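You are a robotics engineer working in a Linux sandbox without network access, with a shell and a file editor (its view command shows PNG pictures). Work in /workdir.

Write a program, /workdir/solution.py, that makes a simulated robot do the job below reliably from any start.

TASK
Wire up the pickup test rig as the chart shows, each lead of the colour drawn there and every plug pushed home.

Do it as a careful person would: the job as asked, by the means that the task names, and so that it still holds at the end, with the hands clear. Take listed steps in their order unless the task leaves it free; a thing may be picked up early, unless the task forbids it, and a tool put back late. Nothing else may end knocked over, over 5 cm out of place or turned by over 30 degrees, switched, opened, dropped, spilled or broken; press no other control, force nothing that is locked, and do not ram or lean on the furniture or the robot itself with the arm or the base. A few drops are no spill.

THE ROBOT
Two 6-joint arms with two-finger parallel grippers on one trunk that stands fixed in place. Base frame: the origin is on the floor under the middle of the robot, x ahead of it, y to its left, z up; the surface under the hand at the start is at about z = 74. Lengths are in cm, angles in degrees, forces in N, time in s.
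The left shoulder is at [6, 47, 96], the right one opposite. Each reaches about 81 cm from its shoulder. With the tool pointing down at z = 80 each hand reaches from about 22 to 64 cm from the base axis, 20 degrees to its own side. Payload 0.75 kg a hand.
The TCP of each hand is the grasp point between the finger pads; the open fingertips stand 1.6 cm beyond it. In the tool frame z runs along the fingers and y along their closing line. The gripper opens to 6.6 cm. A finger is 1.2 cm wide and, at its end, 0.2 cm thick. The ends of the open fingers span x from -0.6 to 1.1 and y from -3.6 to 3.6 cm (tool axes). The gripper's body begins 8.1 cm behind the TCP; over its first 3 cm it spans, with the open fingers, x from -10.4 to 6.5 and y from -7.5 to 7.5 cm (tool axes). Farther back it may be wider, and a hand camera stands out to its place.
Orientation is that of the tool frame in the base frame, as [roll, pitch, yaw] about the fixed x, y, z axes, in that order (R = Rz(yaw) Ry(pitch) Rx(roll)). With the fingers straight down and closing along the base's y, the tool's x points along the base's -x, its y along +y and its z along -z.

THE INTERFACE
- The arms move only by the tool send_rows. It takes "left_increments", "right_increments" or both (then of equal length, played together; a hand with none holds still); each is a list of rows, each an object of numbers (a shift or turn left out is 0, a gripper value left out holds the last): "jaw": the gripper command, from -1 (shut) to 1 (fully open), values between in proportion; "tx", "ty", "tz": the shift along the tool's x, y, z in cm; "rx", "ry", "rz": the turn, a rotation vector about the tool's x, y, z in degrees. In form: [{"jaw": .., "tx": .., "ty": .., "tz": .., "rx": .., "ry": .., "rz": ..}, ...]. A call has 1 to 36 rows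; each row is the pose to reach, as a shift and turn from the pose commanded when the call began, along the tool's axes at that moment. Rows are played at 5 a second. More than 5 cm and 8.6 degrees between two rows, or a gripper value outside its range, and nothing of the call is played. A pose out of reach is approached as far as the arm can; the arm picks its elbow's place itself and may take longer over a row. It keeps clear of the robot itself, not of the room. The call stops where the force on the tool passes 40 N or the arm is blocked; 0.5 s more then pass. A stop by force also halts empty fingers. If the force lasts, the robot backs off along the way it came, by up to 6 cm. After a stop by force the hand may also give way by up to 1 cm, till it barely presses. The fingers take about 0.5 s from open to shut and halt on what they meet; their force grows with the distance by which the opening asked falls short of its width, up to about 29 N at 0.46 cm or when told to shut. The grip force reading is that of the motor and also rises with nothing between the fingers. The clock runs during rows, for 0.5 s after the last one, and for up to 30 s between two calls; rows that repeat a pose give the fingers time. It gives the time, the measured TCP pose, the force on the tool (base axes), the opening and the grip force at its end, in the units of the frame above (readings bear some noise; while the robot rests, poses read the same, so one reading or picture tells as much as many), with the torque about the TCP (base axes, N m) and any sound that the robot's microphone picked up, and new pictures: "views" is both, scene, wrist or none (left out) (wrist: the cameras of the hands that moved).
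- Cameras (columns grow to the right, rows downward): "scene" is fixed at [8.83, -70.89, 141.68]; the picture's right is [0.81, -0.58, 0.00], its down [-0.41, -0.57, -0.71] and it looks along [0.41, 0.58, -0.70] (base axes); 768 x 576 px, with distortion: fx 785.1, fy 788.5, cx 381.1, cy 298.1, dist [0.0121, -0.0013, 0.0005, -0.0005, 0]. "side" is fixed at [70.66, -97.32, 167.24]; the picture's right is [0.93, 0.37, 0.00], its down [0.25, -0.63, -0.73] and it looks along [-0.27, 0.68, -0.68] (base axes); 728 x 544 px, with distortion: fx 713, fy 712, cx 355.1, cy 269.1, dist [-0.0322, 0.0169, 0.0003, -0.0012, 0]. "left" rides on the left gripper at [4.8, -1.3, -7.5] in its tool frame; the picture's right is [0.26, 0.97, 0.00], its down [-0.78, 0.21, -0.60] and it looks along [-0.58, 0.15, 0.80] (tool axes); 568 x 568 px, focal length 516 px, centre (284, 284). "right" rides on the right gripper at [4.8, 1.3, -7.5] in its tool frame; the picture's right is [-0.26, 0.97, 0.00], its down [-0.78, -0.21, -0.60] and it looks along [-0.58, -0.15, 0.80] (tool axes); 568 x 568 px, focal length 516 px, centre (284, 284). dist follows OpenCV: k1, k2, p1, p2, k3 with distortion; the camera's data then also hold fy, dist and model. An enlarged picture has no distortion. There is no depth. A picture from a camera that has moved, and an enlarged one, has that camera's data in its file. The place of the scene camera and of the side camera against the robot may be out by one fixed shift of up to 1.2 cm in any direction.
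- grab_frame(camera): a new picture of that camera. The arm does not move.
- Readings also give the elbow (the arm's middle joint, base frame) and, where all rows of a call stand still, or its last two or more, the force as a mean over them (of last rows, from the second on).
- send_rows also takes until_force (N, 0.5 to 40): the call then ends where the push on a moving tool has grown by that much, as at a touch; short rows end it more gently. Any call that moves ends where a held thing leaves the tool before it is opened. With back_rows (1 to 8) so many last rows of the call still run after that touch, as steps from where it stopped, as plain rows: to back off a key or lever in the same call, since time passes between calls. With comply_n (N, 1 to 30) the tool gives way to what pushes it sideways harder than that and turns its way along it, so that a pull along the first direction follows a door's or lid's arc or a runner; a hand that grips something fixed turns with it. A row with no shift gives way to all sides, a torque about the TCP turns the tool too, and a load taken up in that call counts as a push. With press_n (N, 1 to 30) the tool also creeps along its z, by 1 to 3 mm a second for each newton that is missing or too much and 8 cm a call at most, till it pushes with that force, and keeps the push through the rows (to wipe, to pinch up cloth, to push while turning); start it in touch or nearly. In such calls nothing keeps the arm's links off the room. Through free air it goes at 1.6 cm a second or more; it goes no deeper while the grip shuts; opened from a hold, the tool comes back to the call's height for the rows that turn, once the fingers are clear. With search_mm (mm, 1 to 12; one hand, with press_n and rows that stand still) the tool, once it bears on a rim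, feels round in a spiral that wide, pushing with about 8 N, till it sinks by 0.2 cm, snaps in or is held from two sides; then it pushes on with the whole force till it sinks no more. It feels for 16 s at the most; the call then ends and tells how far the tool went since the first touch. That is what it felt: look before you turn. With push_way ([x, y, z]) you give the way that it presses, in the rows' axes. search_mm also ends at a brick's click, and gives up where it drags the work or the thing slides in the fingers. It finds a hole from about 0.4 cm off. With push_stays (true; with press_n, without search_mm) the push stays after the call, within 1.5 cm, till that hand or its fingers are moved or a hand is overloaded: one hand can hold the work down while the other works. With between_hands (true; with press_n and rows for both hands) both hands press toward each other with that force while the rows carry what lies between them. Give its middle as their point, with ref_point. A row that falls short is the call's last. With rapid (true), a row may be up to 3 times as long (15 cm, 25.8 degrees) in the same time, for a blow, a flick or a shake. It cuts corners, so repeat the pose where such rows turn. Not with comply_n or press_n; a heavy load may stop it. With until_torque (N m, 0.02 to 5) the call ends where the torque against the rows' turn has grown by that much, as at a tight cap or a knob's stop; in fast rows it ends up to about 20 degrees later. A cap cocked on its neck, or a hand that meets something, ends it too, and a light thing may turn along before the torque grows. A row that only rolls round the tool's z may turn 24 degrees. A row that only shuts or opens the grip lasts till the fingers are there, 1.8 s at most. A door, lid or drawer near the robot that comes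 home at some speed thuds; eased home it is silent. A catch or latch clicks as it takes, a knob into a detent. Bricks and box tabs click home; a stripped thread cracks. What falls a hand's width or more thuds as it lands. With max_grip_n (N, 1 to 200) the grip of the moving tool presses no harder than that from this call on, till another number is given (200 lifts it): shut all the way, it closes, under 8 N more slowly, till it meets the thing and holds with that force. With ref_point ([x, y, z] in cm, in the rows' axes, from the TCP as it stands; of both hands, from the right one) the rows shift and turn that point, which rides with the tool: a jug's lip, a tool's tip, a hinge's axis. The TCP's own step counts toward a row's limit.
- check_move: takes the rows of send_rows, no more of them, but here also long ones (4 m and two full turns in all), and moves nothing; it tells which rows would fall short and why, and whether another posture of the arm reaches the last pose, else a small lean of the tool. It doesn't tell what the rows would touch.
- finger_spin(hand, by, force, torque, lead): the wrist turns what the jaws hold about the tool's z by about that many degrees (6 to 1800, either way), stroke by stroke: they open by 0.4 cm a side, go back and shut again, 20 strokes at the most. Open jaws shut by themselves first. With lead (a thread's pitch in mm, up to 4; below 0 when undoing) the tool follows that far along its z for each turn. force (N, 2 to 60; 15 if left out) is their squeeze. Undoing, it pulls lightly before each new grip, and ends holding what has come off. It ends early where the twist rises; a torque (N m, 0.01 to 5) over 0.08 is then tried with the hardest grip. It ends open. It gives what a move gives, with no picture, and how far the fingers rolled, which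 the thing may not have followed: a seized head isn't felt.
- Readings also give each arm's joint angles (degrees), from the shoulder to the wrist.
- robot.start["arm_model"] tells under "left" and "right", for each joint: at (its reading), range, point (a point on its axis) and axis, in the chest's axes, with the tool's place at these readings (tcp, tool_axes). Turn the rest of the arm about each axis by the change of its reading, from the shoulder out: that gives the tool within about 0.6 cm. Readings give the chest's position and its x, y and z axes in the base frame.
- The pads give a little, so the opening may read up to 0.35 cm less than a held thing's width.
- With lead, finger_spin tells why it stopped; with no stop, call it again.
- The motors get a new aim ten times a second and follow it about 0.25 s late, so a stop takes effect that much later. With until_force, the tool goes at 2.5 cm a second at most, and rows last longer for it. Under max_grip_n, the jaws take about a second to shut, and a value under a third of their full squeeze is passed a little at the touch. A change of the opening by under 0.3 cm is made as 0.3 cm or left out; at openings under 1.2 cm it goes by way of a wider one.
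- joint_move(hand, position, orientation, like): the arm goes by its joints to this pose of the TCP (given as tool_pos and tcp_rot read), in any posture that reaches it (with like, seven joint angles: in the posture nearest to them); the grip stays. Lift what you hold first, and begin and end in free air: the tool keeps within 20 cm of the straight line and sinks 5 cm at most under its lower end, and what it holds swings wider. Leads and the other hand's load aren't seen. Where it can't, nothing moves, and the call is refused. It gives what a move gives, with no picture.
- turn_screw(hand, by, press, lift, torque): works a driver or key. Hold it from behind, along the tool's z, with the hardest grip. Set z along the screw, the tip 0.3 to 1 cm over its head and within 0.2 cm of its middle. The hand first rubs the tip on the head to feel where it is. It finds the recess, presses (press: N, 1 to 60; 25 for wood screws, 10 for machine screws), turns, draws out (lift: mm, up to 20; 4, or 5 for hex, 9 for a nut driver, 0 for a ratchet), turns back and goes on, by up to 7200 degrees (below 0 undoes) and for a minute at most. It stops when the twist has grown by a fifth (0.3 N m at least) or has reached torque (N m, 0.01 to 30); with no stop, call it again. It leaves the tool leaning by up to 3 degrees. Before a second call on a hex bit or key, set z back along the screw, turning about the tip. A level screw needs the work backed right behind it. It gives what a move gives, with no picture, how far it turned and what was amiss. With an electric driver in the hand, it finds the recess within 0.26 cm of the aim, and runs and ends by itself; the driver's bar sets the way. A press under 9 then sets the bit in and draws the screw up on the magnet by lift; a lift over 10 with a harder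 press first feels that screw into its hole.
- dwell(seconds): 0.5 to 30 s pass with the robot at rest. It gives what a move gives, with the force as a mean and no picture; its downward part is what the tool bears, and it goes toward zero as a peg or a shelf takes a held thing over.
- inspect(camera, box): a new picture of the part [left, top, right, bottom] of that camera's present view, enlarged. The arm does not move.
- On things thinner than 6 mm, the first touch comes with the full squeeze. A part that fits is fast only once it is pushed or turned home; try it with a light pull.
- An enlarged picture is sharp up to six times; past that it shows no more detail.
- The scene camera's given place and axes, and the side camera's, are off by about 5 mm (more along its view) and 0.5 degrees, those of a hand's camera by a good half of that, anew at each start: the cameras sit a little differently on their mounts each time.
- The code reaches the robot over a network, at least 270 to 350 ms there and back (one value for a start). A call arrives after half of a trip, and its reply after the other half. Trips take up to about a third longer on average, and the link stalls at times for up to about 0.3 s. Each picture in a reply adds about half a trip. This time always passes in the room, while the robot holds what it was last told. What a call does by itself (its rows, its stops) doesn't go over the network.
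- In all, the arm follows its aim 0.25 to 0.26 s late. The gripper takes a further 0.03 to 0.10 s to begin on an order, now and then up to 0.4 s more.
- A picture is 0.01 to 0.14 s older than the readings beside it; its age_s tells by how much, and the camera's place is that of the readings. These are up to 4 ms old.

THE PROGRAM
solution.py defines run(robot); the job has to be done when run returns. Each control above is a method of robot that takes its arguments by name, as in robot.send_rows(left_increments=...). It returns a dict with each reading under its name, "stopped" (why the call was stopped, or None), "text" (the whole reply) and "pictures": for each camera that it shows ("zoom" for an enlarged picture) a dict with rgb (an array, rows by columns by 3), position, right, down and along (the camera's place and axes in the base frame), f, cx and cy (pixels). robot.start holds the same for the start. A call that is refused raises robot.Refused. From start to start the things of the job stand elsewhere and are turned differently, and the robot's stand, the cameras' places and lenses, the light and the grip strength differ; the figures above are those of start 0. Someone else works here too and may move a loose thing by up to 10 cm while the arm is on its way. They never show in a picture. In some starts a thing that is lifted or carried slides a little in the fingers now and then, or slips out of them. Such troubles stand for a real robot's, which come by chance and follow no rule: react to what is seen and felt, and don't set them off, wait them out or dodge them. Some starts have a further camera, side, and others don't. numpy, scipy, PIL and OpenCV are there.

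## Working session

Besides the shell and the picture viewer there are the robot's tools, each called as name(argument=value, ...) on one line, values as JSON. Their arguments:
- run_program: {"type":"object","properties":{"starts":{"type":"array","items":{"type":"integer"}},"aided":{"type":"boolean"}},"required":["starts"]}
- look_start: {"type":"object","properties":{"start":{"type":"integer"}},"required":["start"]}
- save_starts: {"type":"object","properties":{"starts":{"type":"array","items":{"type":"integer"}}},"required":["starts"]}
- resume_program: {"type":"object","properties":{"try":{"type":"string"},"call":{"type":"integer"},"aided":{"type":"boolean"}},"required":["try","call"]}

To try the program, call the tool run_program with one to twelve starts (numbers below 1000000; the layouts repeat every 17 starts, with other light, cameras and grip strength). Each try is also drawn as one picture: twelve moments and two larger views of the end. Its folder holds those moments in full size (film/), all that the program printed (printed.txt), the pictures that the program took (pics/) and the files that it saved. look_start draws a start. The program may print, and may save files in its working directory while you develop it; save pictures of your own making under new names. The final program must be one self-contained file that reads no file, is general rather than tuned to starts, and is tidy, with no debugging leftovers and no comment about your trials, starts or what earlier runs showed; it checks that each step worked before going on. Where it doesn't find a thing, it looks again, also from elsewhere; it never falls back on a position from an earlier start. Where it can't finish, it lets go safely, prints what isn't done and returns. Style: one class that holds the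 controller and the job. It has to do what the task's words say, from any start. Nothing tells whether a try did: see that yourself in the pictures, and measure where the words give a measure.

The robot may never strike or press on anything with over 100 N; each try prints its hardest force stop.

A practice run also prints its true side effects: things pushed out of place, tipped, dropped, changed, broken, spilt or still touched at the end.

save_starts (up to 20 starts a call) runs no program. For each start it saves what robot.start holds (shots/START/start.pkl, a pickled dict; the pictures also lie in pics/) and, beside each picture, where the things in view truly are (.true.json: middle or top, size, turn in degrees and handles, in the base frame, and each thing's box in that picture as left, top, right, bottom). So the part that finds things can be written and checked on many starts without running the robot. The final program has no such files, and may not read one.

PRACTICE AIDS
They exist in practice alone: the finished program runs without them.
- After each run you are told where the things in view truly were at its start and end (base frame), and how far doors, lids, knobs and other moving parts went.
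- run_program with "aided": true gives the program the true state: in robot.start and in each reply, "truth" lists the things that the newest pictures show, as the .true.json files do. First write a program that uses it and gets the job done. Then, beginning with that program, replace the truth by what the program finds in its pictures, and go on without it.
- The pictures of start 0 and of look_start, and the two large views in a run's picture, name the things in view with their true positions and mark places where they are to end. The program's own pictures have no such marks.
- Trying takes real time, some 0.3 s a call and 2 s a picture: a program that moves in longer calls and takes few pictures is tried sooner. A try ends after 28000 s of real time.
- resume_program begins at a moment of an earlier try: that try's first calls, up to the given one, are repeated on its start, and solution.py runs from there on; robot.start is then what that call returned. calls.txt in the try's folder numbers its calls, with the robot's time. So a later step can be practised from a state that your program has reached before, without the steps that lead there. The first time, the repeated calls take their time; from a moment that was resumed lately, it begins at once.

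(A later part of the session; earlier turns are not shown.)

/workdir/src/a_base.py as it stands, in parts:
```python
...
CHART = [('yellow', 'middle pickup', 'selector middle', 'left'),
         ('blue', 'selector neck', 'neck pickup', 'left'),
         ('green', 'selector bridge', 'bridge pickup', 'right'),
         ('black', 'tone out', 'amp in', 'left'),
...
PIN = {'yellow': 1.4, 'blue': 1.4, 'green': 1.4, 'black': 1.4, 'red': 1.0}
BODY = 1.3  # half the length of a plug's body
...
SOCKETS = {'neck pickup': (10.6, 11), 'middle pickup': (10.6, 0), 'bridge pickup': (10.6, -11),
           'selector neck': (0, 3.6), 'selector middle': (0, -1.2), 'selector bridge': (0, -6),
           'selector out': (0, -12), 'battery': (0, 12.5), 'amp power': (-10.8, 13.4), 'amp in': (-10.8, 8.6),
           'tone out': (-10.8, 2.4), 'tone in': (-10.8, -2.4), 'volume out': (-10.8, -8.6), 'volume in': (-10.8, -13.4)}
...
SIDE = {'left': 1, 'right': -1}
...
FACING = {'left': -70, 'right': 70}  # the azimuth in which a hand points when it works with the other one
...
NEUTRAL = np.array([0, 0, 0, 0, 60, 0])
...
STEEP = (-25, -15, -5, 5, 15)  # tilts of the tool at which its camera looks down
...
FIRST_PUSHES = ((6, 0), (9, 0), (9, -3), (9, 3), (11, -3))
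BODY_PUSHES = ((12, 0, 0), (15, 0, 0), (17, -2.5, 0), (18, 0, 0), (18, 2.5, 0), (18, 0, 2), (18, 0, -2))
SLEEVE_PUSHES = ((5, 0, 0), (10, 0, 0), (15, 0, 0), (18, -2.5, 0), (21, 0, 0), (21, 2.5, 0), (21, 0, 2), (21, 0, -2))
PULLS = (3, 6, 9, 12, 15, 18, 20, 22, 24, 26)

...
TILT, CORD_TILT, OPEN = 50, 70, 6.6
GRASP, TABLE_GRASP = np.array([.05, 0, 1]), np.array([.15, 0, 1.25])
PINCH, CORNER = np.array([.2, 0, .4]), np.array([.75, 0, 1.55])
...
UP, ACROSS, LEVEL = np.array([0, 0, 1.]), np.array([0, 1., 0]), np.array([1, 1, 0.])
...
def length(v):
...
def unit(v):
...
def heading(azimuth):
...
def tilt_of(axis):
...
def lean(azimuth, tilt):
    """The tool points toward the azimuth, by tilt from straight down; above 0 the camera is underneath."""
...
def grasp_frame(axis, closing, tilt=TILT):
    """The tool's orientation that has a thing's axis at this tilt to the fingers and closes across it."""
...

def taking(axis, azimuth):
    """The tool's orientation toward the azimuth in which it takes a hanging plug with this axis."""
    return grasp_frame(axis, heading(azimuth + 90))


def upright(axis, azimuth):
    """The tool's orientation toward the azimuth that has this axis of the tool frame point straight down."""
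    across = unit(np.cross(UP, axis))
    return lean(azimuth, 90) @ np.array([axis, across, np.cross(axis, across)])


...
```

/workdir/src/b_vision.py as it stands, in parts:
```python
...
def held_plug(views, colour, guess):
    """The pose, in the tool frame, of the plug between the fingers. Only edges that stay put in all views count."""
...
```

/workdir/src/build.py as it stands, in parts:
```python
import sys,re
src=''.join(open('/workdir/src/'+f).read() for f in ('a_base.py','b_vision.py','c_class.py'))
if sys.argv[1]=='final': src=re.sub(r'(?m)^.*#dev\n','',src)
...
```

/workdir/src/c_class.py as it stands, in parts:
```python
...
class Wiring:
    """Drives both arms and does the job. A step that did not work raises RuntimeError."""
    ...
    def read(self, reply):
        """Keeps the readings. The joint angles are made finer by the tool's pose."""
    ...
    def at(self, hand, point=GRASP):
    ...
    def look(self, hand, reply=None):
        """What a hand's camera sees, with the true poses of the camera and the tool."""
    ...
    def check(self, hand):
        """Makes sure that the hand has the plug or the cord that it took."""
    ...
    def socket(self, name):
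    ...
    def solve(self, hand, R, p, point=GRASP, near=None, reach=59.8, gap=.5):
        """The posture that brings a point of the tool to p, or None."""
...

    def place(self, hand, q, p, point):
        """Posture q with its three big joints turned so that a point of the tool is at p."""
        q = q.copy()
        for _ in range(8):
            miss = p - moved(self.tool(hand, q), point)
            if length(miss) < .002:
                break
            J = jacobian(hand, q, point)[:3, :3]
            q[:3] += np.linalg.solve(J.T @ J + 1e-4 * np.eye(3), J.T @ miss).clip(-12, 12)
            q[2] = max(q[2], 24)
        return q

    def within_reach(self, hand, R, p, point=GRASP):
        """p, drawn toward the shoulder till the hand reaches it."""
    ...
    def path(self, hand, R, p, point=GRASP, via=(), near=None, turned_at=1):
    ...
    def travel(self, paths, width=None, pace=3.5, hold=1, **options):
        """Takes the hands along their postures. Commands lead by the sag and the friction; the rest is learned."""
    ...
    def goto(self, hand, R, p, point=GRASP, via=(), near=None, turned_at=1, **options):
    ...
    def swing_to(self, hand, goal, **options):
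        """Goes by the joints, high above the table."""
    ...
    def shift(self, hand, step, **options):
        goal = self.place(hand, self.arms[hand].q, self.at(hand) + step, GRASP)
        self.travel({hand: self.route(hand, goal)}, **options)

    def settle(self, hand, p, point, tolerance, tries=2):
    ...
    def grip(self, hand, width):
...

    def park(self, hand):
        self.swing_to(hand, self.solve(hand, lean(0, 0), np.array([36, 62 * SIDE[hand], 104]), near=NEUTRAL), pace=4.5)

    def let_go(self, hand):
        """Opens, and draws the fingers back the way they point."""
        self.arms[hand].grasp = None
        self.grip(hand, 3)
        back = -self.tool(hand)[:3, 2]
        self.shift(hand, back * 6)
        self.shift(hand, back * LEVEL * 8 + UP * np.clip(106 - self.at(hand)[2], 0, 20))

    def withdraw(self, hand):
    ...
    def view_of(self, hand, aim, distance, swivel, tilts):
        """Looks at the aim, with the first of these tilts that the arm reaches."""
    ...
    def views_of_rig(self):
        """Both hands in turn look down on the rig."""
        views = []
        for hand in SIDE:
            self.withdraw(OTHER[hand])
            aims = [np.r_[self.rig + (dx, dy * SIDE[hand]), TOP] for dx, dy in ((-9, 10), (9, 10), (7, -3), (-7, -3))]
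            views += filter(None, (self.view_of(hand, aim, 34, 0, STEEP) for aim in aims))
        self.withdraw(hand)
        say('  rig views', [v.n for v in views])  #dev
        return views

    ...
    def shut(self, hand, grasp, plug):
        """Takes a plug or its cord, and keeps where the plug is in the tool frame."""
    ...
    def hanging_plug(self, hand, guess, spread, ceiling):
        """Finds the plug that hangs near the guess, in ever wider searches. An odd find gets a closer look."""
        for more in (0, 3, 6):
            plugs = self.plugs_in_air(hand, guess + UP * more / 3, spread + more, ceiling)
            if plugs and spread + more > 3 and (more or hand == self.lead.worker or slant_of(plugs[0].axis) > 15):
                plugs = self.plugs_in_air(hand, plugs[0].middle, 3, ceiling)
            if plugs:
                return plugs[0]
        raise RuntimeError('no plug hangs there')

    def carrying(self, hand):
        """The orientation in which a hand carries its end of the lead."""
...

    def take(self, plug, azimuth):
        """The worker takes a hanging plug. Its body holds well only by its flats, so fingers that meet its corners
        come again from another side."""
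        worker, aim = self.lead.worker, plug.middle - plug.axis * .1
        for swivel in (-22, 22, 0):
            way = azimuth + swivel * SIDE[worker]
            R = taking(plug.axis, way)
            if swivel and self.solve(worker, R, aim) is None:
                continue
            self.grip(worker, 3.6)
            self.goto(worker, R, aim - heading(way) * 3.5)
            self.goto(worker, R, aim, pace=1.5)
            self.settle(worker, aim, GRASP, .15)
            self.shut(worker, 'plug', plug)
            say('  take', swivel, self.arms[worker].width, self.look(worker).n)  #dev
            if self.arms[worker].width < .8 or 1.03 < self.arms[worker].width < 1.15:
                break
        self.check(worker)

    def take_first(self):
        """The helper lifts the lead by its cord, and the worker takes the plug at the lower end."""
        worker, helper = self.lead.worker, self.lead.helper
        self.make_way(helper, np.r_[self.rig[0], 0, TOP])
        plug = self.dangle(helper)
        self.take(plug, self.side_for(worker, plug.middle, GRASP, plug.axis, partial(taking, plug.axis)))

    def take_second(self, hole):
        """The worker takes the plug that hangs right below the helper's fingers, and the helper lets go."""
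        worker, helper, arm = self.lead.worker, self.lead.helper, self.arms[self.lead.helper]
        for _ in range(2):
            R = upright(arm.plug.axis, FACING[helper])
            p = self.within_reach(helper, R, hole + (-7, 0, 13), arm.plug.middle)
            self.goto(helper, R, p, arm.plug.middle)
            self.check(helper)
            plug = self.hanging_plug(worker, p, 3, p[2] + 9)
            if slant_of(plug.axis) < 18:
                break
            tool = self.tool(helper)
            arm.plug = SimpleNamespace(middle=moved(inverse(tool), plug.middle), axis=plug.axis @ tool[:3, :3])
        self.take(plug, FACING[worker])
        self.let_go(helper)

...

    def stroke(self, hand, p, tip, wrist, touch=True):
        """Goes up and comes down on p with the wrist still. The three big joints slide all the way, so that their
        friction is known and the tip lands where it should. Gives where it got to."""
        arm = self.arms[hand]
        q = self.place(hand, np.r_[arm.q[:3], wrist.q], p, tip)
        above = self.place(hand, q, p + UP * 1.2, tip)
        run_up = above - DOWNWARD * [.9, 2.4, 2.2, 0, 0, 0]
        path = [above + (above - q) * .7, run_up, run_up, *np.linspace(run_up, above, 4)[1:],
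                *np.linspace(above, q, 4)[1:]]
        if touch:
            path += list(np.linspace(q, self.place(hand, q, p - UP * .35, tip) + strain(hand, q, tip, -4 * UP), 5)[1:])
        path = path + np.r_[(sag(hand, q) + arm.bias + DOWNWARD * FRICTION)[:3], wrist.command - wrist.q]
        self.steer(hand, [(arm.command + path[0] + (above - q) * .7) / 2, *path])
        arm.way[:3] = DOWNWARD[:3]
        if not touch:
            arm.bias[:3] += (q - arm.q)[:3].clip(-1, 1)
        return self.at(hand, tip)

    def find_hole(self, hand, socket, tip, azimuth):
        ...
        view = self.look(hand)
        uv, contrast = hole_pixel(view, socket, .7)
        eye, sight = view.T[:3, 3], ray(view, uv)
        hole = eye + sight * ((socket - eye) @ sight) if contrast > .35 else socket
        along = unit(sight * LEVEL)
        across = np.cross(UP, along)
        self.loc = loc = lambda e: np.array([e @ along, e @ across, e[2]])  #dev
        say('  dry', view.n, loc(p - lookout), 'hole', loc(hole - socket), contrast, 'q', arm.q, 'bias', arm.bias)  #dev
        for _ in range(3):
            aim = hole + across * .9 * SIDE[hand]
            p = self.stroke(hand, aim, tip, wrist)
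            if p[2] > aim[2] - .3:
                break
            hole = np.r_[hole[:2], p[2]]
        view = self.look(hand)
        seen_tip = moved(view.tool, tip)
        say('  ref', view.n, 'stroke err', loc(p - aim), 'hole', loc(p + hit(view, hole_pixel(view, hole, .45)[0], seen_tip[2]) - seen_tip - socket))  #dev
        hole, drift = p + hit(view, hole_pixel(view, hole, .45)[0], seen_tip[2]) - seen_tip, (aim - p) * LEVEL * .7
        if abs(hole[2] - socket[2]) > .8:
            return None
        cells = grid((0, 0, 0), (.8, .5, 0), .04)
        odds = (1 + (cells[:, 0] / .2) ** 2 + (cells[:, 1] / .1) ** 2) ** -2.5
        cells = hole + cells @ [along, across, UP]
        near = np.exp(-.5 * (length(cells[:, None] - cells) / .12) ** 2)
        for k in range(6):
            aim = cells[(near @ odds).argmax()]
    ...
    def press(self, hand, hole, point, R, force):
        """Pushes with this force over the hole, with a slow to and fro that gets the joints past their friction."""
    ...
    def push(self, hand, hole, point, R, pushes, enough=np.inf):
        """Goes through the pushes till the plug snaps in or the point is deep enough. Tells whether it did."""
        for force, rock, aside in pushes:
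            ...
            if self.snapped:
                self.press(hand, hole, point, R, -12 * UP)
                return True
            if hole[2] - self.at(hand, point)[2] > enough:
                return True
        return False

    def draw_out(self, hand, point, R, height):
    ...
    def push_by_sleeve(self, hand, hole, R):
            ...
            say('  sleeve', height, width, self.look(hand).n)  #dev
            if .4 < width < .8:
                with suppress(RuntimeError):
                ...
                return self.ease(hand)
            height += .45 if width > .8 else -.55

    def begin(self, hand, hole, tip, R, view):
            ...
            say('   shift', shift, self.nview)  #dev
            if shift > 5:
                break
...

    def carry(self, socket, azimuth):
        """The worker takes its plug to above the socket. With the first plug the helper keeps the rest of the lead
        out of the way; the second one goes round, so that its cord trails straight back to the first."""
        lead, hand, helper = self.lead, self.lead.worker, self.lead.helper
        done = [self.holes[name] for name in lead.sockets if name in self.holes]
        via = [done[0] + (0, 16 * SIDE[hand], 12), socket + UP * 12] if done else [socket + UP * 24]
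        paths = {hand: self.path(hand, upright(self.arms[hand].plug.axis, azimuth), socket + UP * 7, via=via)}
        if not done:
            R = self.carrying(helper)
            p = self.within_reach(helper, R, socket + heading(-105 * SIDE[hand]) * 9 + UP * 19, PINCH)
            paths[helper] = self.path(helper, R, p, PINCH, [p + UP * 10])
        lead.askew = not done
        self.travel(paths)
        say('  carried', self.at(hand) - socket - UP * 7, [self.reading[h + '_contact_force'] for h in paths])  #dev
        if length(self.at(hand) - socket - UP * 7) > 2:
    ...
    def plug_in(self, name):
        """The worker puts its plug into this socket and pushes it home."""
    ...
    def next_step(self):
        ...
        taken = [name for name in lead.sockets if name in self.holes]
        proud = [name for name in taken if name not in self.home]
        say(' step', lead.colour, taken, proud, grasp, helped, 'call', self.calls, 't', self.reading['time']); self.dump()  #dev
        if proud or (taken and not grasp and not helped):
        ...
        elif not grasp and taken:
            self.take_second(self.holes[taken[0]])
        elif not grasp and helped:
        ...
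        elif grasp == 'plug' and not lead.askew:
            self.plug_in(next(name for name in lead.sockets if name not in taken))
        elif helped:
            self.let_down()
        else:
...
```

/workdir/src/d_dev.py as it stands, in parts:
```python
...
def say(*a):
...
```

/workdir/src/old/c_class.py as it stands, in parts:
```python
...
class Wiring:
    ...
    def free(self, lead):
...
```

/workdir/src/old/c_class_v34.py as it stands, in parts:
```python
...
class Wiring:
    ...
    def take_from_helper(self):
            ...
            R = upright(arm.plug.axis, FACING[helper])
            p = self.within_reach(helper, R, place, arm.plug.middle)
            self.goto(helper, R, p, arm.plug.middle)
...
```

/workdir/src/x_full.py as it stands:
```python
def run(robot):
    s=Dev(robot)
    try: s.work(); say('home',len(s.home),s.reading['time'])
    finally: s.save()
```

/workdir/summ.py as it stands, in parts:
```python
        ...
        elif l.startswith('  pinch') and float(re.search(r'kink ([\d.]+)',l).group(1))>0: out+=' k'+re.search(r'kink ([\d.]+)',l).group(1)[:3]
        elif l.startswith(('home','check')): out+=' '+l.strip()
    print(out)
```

View /workdir/view/a.png

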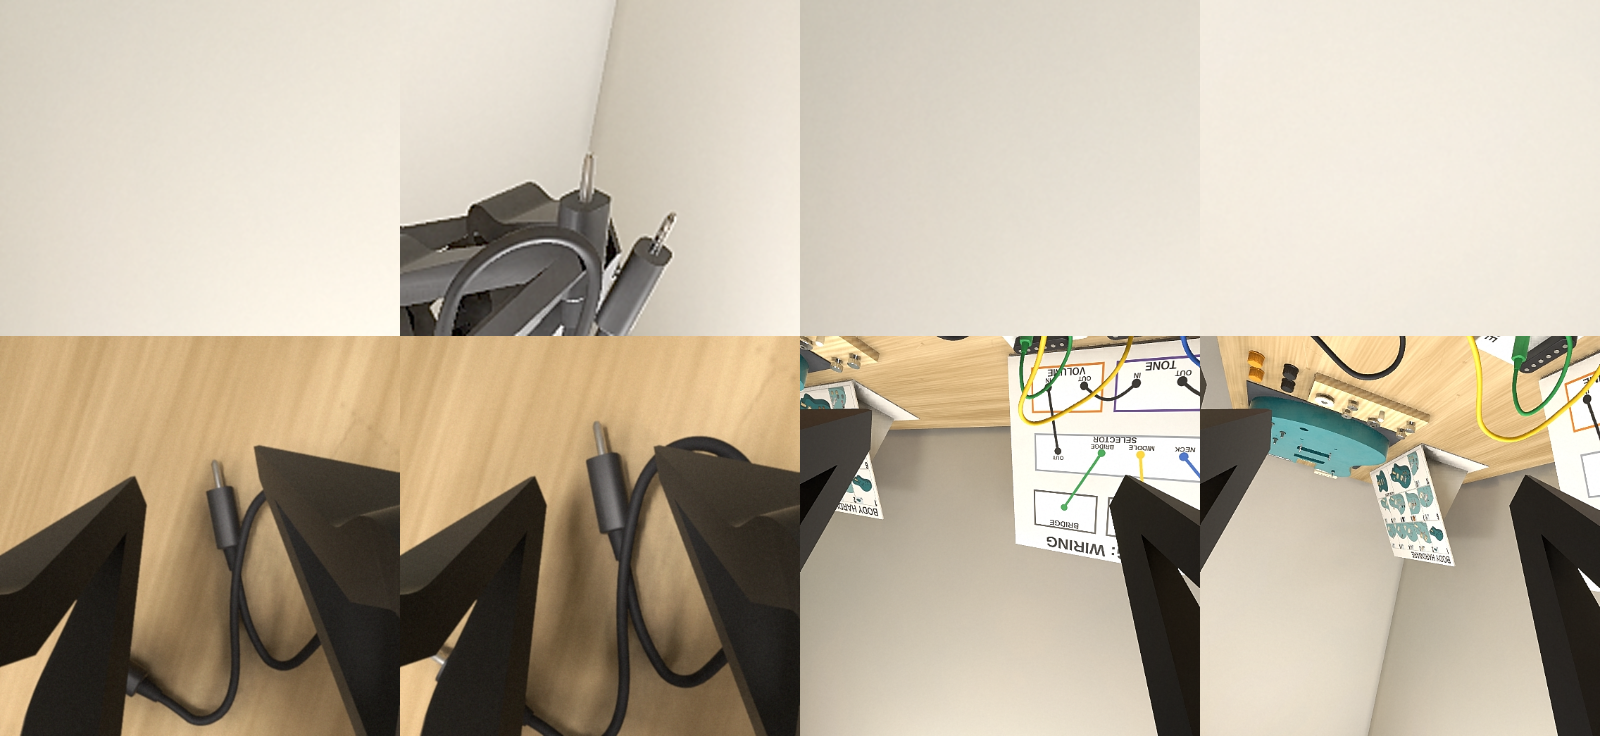

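```bash
cd /workdir/src; cp c_class.py old/c_class_v36.py; cat > ed.py <<'E'
class Ed:
    def __init__(s,f): s.f='/workdir/src/'+f; s.s=open(s.f).read()
    def rep(s,a,b):
        assert s.s.count(a)==1,(s.s.count(a),a)
        s.s=s.s.replace(a,b); open(s.f,'w').write(s.s)
    def span(s,a,b,new):
        i=s.s.index(a); j=s.s.index(b,i); s.s=s.s[:i]+new+s.s[j:]; open(s.f,'w').write(s.s)
A,B,C=Ed('a_base.py'),Ed('b_vision.py'),Ed('c_class.py')
E
python3 - <<'E'
from ed import *
A.rep("('blue', 'selector neck', 'neck pickup', 'left')","('blue', 'neck pickup', 'selector neck', 'left')")
A.rep("('green', 'selector bridge', 'bridge pickup', 'right')","('green', 'bridge pickup', 'selector bridge', 'right')")
A.rep("BODY_PUSHES = ((12, 0, 0), (15, 0, 0), (17, -2.5, 0), (18, 0, 0), (18, 2.5, 0), (18, 0, 2), (18, 0, -2))",
      "BODY_PUSHES = ((12, 0, 0), (15, 0, 0), (17, -2.5, 0), (18, 0, 0), (18, 2.5, 0), (20, -2.5, 0), (20, 0, 2), (20, 0, -2),\n               (22, -2.5, 0), (22, 2.5, 0), (24, 0, 0))")
A.rep("22, 24, 26)","22, 24, 26, 28, 30, 30)")
C.rep('''    def place(self, hand, q, p, point):
        """Posture q with its three big joints turned so that a point of the tool is at p."""''','''    def place(self, hand, q, p, point, elbow=24):
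        """Posture q with its three big joints turned so that a point of the tool is at p, or as near to it as the
        least bend of the elbow allows."""''')
C.rep("q[2] = max(q[2], 24)","q[2] = max(q[2], elbow)")
C.rep("self.at(hand) + step, GRASP)\n","self.at(hand) + step, GRASP, 32)\n")
C.span("    def park(self","    def let_go(",'''    def park(self, hand):
        goal = self.solve(hand, lean(0, 0), np.array([36, 62 * SIDE[hand], 104]), near=NEUTRAL)
        for _ in range(3):
            self.swing_to(hand, goal, pace=4.5)
            if abs(self.arms[hand].q - goal).max() < 10:
                return
        raise RuntimeError(f'the {hand} arm does not get out of the way')

''')
C.rep('''            views += filter(None, (self.view_of(hand, aim, 34, 0, STEEP) for aim in aims))
        self.withdraw(hand)
''','''            views += filter(None, (self.view_of(hand, aim, 34, 0, STEEP) for aim in aims))
            self.park(hand)
''')
C.rep("guess + UP * more / 3,","guess + UP * more,")
C.span("    def take(self","    def take_first(",'''    def take(self, plug, azimuth, slant=0):
        """The worker takes a hanging plug, with the hand rolled aside by at least this slant. The body holds well
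        only by its flats, so fingers that meet its corners come again from another side."""
        worker, aim = self.lead.worker, plug.middle - plug.axis * .1
        for swivel in (-30, 30, 0):
            ways = azimuth + np.array([1, .7, .4, 0]) * swivel * SIDE[worker]
            way = next((a for a in ways if self.solve(worker, taking(plug.axis, a, slant), aim) is not None), azimuth)
            R = taking(plug.axis, way, slant)
            self.grip(worker, 3.6)
            self.goto(worker, R, aim - heading(way) * 3.5)
            self.goto(worker, R, aim, pace=1.5)
            self.settle(worker, aim, GRASP, .15)
            self.shut(worker, 'plug', plug)
            say('  take', int((way - azimuth) * SIDE[worker]), self.arms[worker].width, self.look(worker).n)  #dev
            if self.arms[worker].width < .8 or 1.03 < self.arms[worker].width < 1.185:
                break
        self.check(worker)

''')
C.rep('''"""The helper lifts the lead by its cord, and the worker takes the plug at the lower end."""''','''"""The helper lifts the lead by its cord, and the worker takes the plug at the lower end, rolled so that the
        top of its hand passes the cord."""''')
C.rep("partial(taking, plug.axis)))","partial(taking, plug.axis, slant=18)), 18)")
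A.span("def taking(","def upright(",'''def taking(axis, azimuth, slant):
    """The tool's orientation toward the azimuth in which it takes a hanging plug, rolled by at least this slant."""
    across = heading(azimuth + 90)
    aside = axis @ across
    return grasp_frame(unit(axis + across * np.copysign(max(np.radians(slant) - abs(aside), 0), aside)), across)


''')
C.span("    def take_second(self","        for _ in range(2):\n            R = upright(arm.plug.axis, FACING[helper])",'''    def take_second(self, first, second):
        """The worker takes the plug that hangs right below the helper's fingers, and the helper lets go. This is
        done on that side of the first socket from which the way to the second twists the cord least."""
        worker, helper, arm = self.lead.worker, self.lead.helper, self.arms[self.lead.helper]
        place = self.socket(first) + (-7 if SOCKETS[second][0] < SOCKETS[first][0] else 6, 0, 13)
''')
C.rep("self.within_reach(helper, R, hole + (-7, 0, 13), arm.plug.middle)","self.within_reach(helper, R, place, arm.plug.middle)")
C.rep("self.take_second(self.holes[taken[0]])","self.take_second(*taken, *free)")
C.rep("        proud = [name for name in taken if name not in self.home]\n","        free = [name for name in lead.sockets if name not in taken]\n        proud = [name for name in taken if name not in self.home]\n")
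C.rep("self.plug_in(next(name for name in lead.sockets if name not in taken))","self.plug_in(free[0])")
C.span("    def carry(self","        self.travel(paths)\n        say('  carried'",'''    def carry(self, socket, azimuth):
        """The worker takes its plug to above the socket, while the helper keeps the rest of the lead out of the way."""
        lead, hand, helper = self.lead, self.lead.worker, self.lead.helper
        helped, R = bool(self.arms[helper].grasp), upright(self.arms[hand].plug.axis, azimuth)
        paths = {hand: self.path(hand, R, socket + UP * 7, via=[socket + UP * (24 if helped else 12)])}
        if helped:
            R = self.carrying(helper)
            p = self.within_reach(helper, R, socket + heading(-105 * SIDE[hand]) * 9 + UP * 19, PINCH)
            paths[helper] = self.path(helper, R, p, PINCH, [p + UP * 10])
        lead.askew = helped
''')
C.rep("        if not done:\n            self.check(helper)","        if helped:\n            self.check(helper)")
C.rep("            if shift > 5:","            if shift > 9:")
C.rep('''            if hole[2] - self.at(hand, point)[2] > enough:
                return True
        return False
''','''            off = self.at(hand, point) - hole
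            if -off[2] > enough or length(off * LEVEL) > .7:
                return
''')
C.rep('''                self.press(hand, hole, point, R, -12 * UP)
                return True
''','''                return self.press(hand, hole, point, R, -12 * UP)
''')
C.rep("till the plug snaps in or the point is deep enough. Tells whether it did.","till the plug snaps in, or the point has gone too deep or off the hole.")
C.rep("            if .4 < width < .8:","            if .47 < width < .8:")
C.rep("height += .45 if width > .8 else -.55","height += .45 if width > .8 else -.35 if width > .3 else -.55")
C.span("        for _ in range(2):\n            before, R = arm.plug","    def stroke(",'''        for _ in range(3):
            before, R = arm.plug, upright(arm.plug.axis, azimuth)
            tip = before.middle + before.axis * (BODY + PIN[colour])
            views = [self.look(hand, self.goto(hand, R, socket + UP * z, tip, pace=2.5, hold=2, views='wrist'))
                     for z in (4.8, 3.1, 1.6)]
            self.check(hand)
            plug = held_plug(views[::-1], colour, before)
            say('  in hand', views[-1].n, plug.middle, 'was', before.middle, 'tilt', tilt_of(plug.axis), tilt_of(before.axis), plug.score)  #dev
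            if -18 < tilt_of(plug.axis) - TILT < 13:
                arm.plug = SimpleNamespace(middle=plug.middle, axis=unit(plug.axis * [1, 0, 1]))
                if abs(tilt_of(plug.axis) - tilt_of(before.axis)) < 7:
                    return plug.middle + plug.axis * (BODY + PIN[colour]), views[-1]
            self.shift(hand, UP * 9)
        self.lead.askew = True
        raise RuntimeError('the plug has turned in the fingers')

''')
E
cat >> d_dev.py <<'E'
    MOST=4; fails=0
    def regroup(s):
        s.fails+=1
        if s.fails>s.MOST: raise KeyboardInterrupt
        Wiring.regroup(s)
    def work(s):
        try: Wiring.work(s)
        except KeyboardInterrupt: say('CAPPED')
E
python3 build.py x_full.py; python3 -c "exec(open('/workdir/solution.py').read())"; sed -i "s/elif l.startswith(('home','check'))/elif l.startswith(('home','check','CAPPED'))/" ../summ.py; awk '/FAIL the right hand does not have the plug/{f=1} f&&/found|option|pick view|rig views/{print} /call 409/{exit}' ../runs/036_start29/say.txt | cut -c1-250
```

```text
  rig views [112, 113, 114, 115, 116, 117, 118, 119]
  found [([59.22, 0.91, 78.89], [-0.92, -0.39, -0.05], 0.69), ([52.27, 4.6, 79.29], [-0.91, -0.17, -0.37], 0.63), ([60.05, 1.12, 78.31], [0.24, -0.38, -0.89], 0.42)]
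  option 1.3 [52.27 4.6 79.29] cord left
  pick view 120 []
  rig views [121, 122, 123, 124, 125, 126, 127, 128]
  found [([59.22, 0.93, 78.88], [-0.92, -0.39, -0.04], 0.66), ([52.26, 4.68, 79.27], [-0.9, -0.19, -0.39], 0.64), ([60.63, 1.51, 78.61], [0.87, 0.29, -0.4 ], 0.45)]
  found []
  found []
  found []
  found []
  option 9.2 [52.26 4.68 79.27] cord left
  pick view 141 []
```

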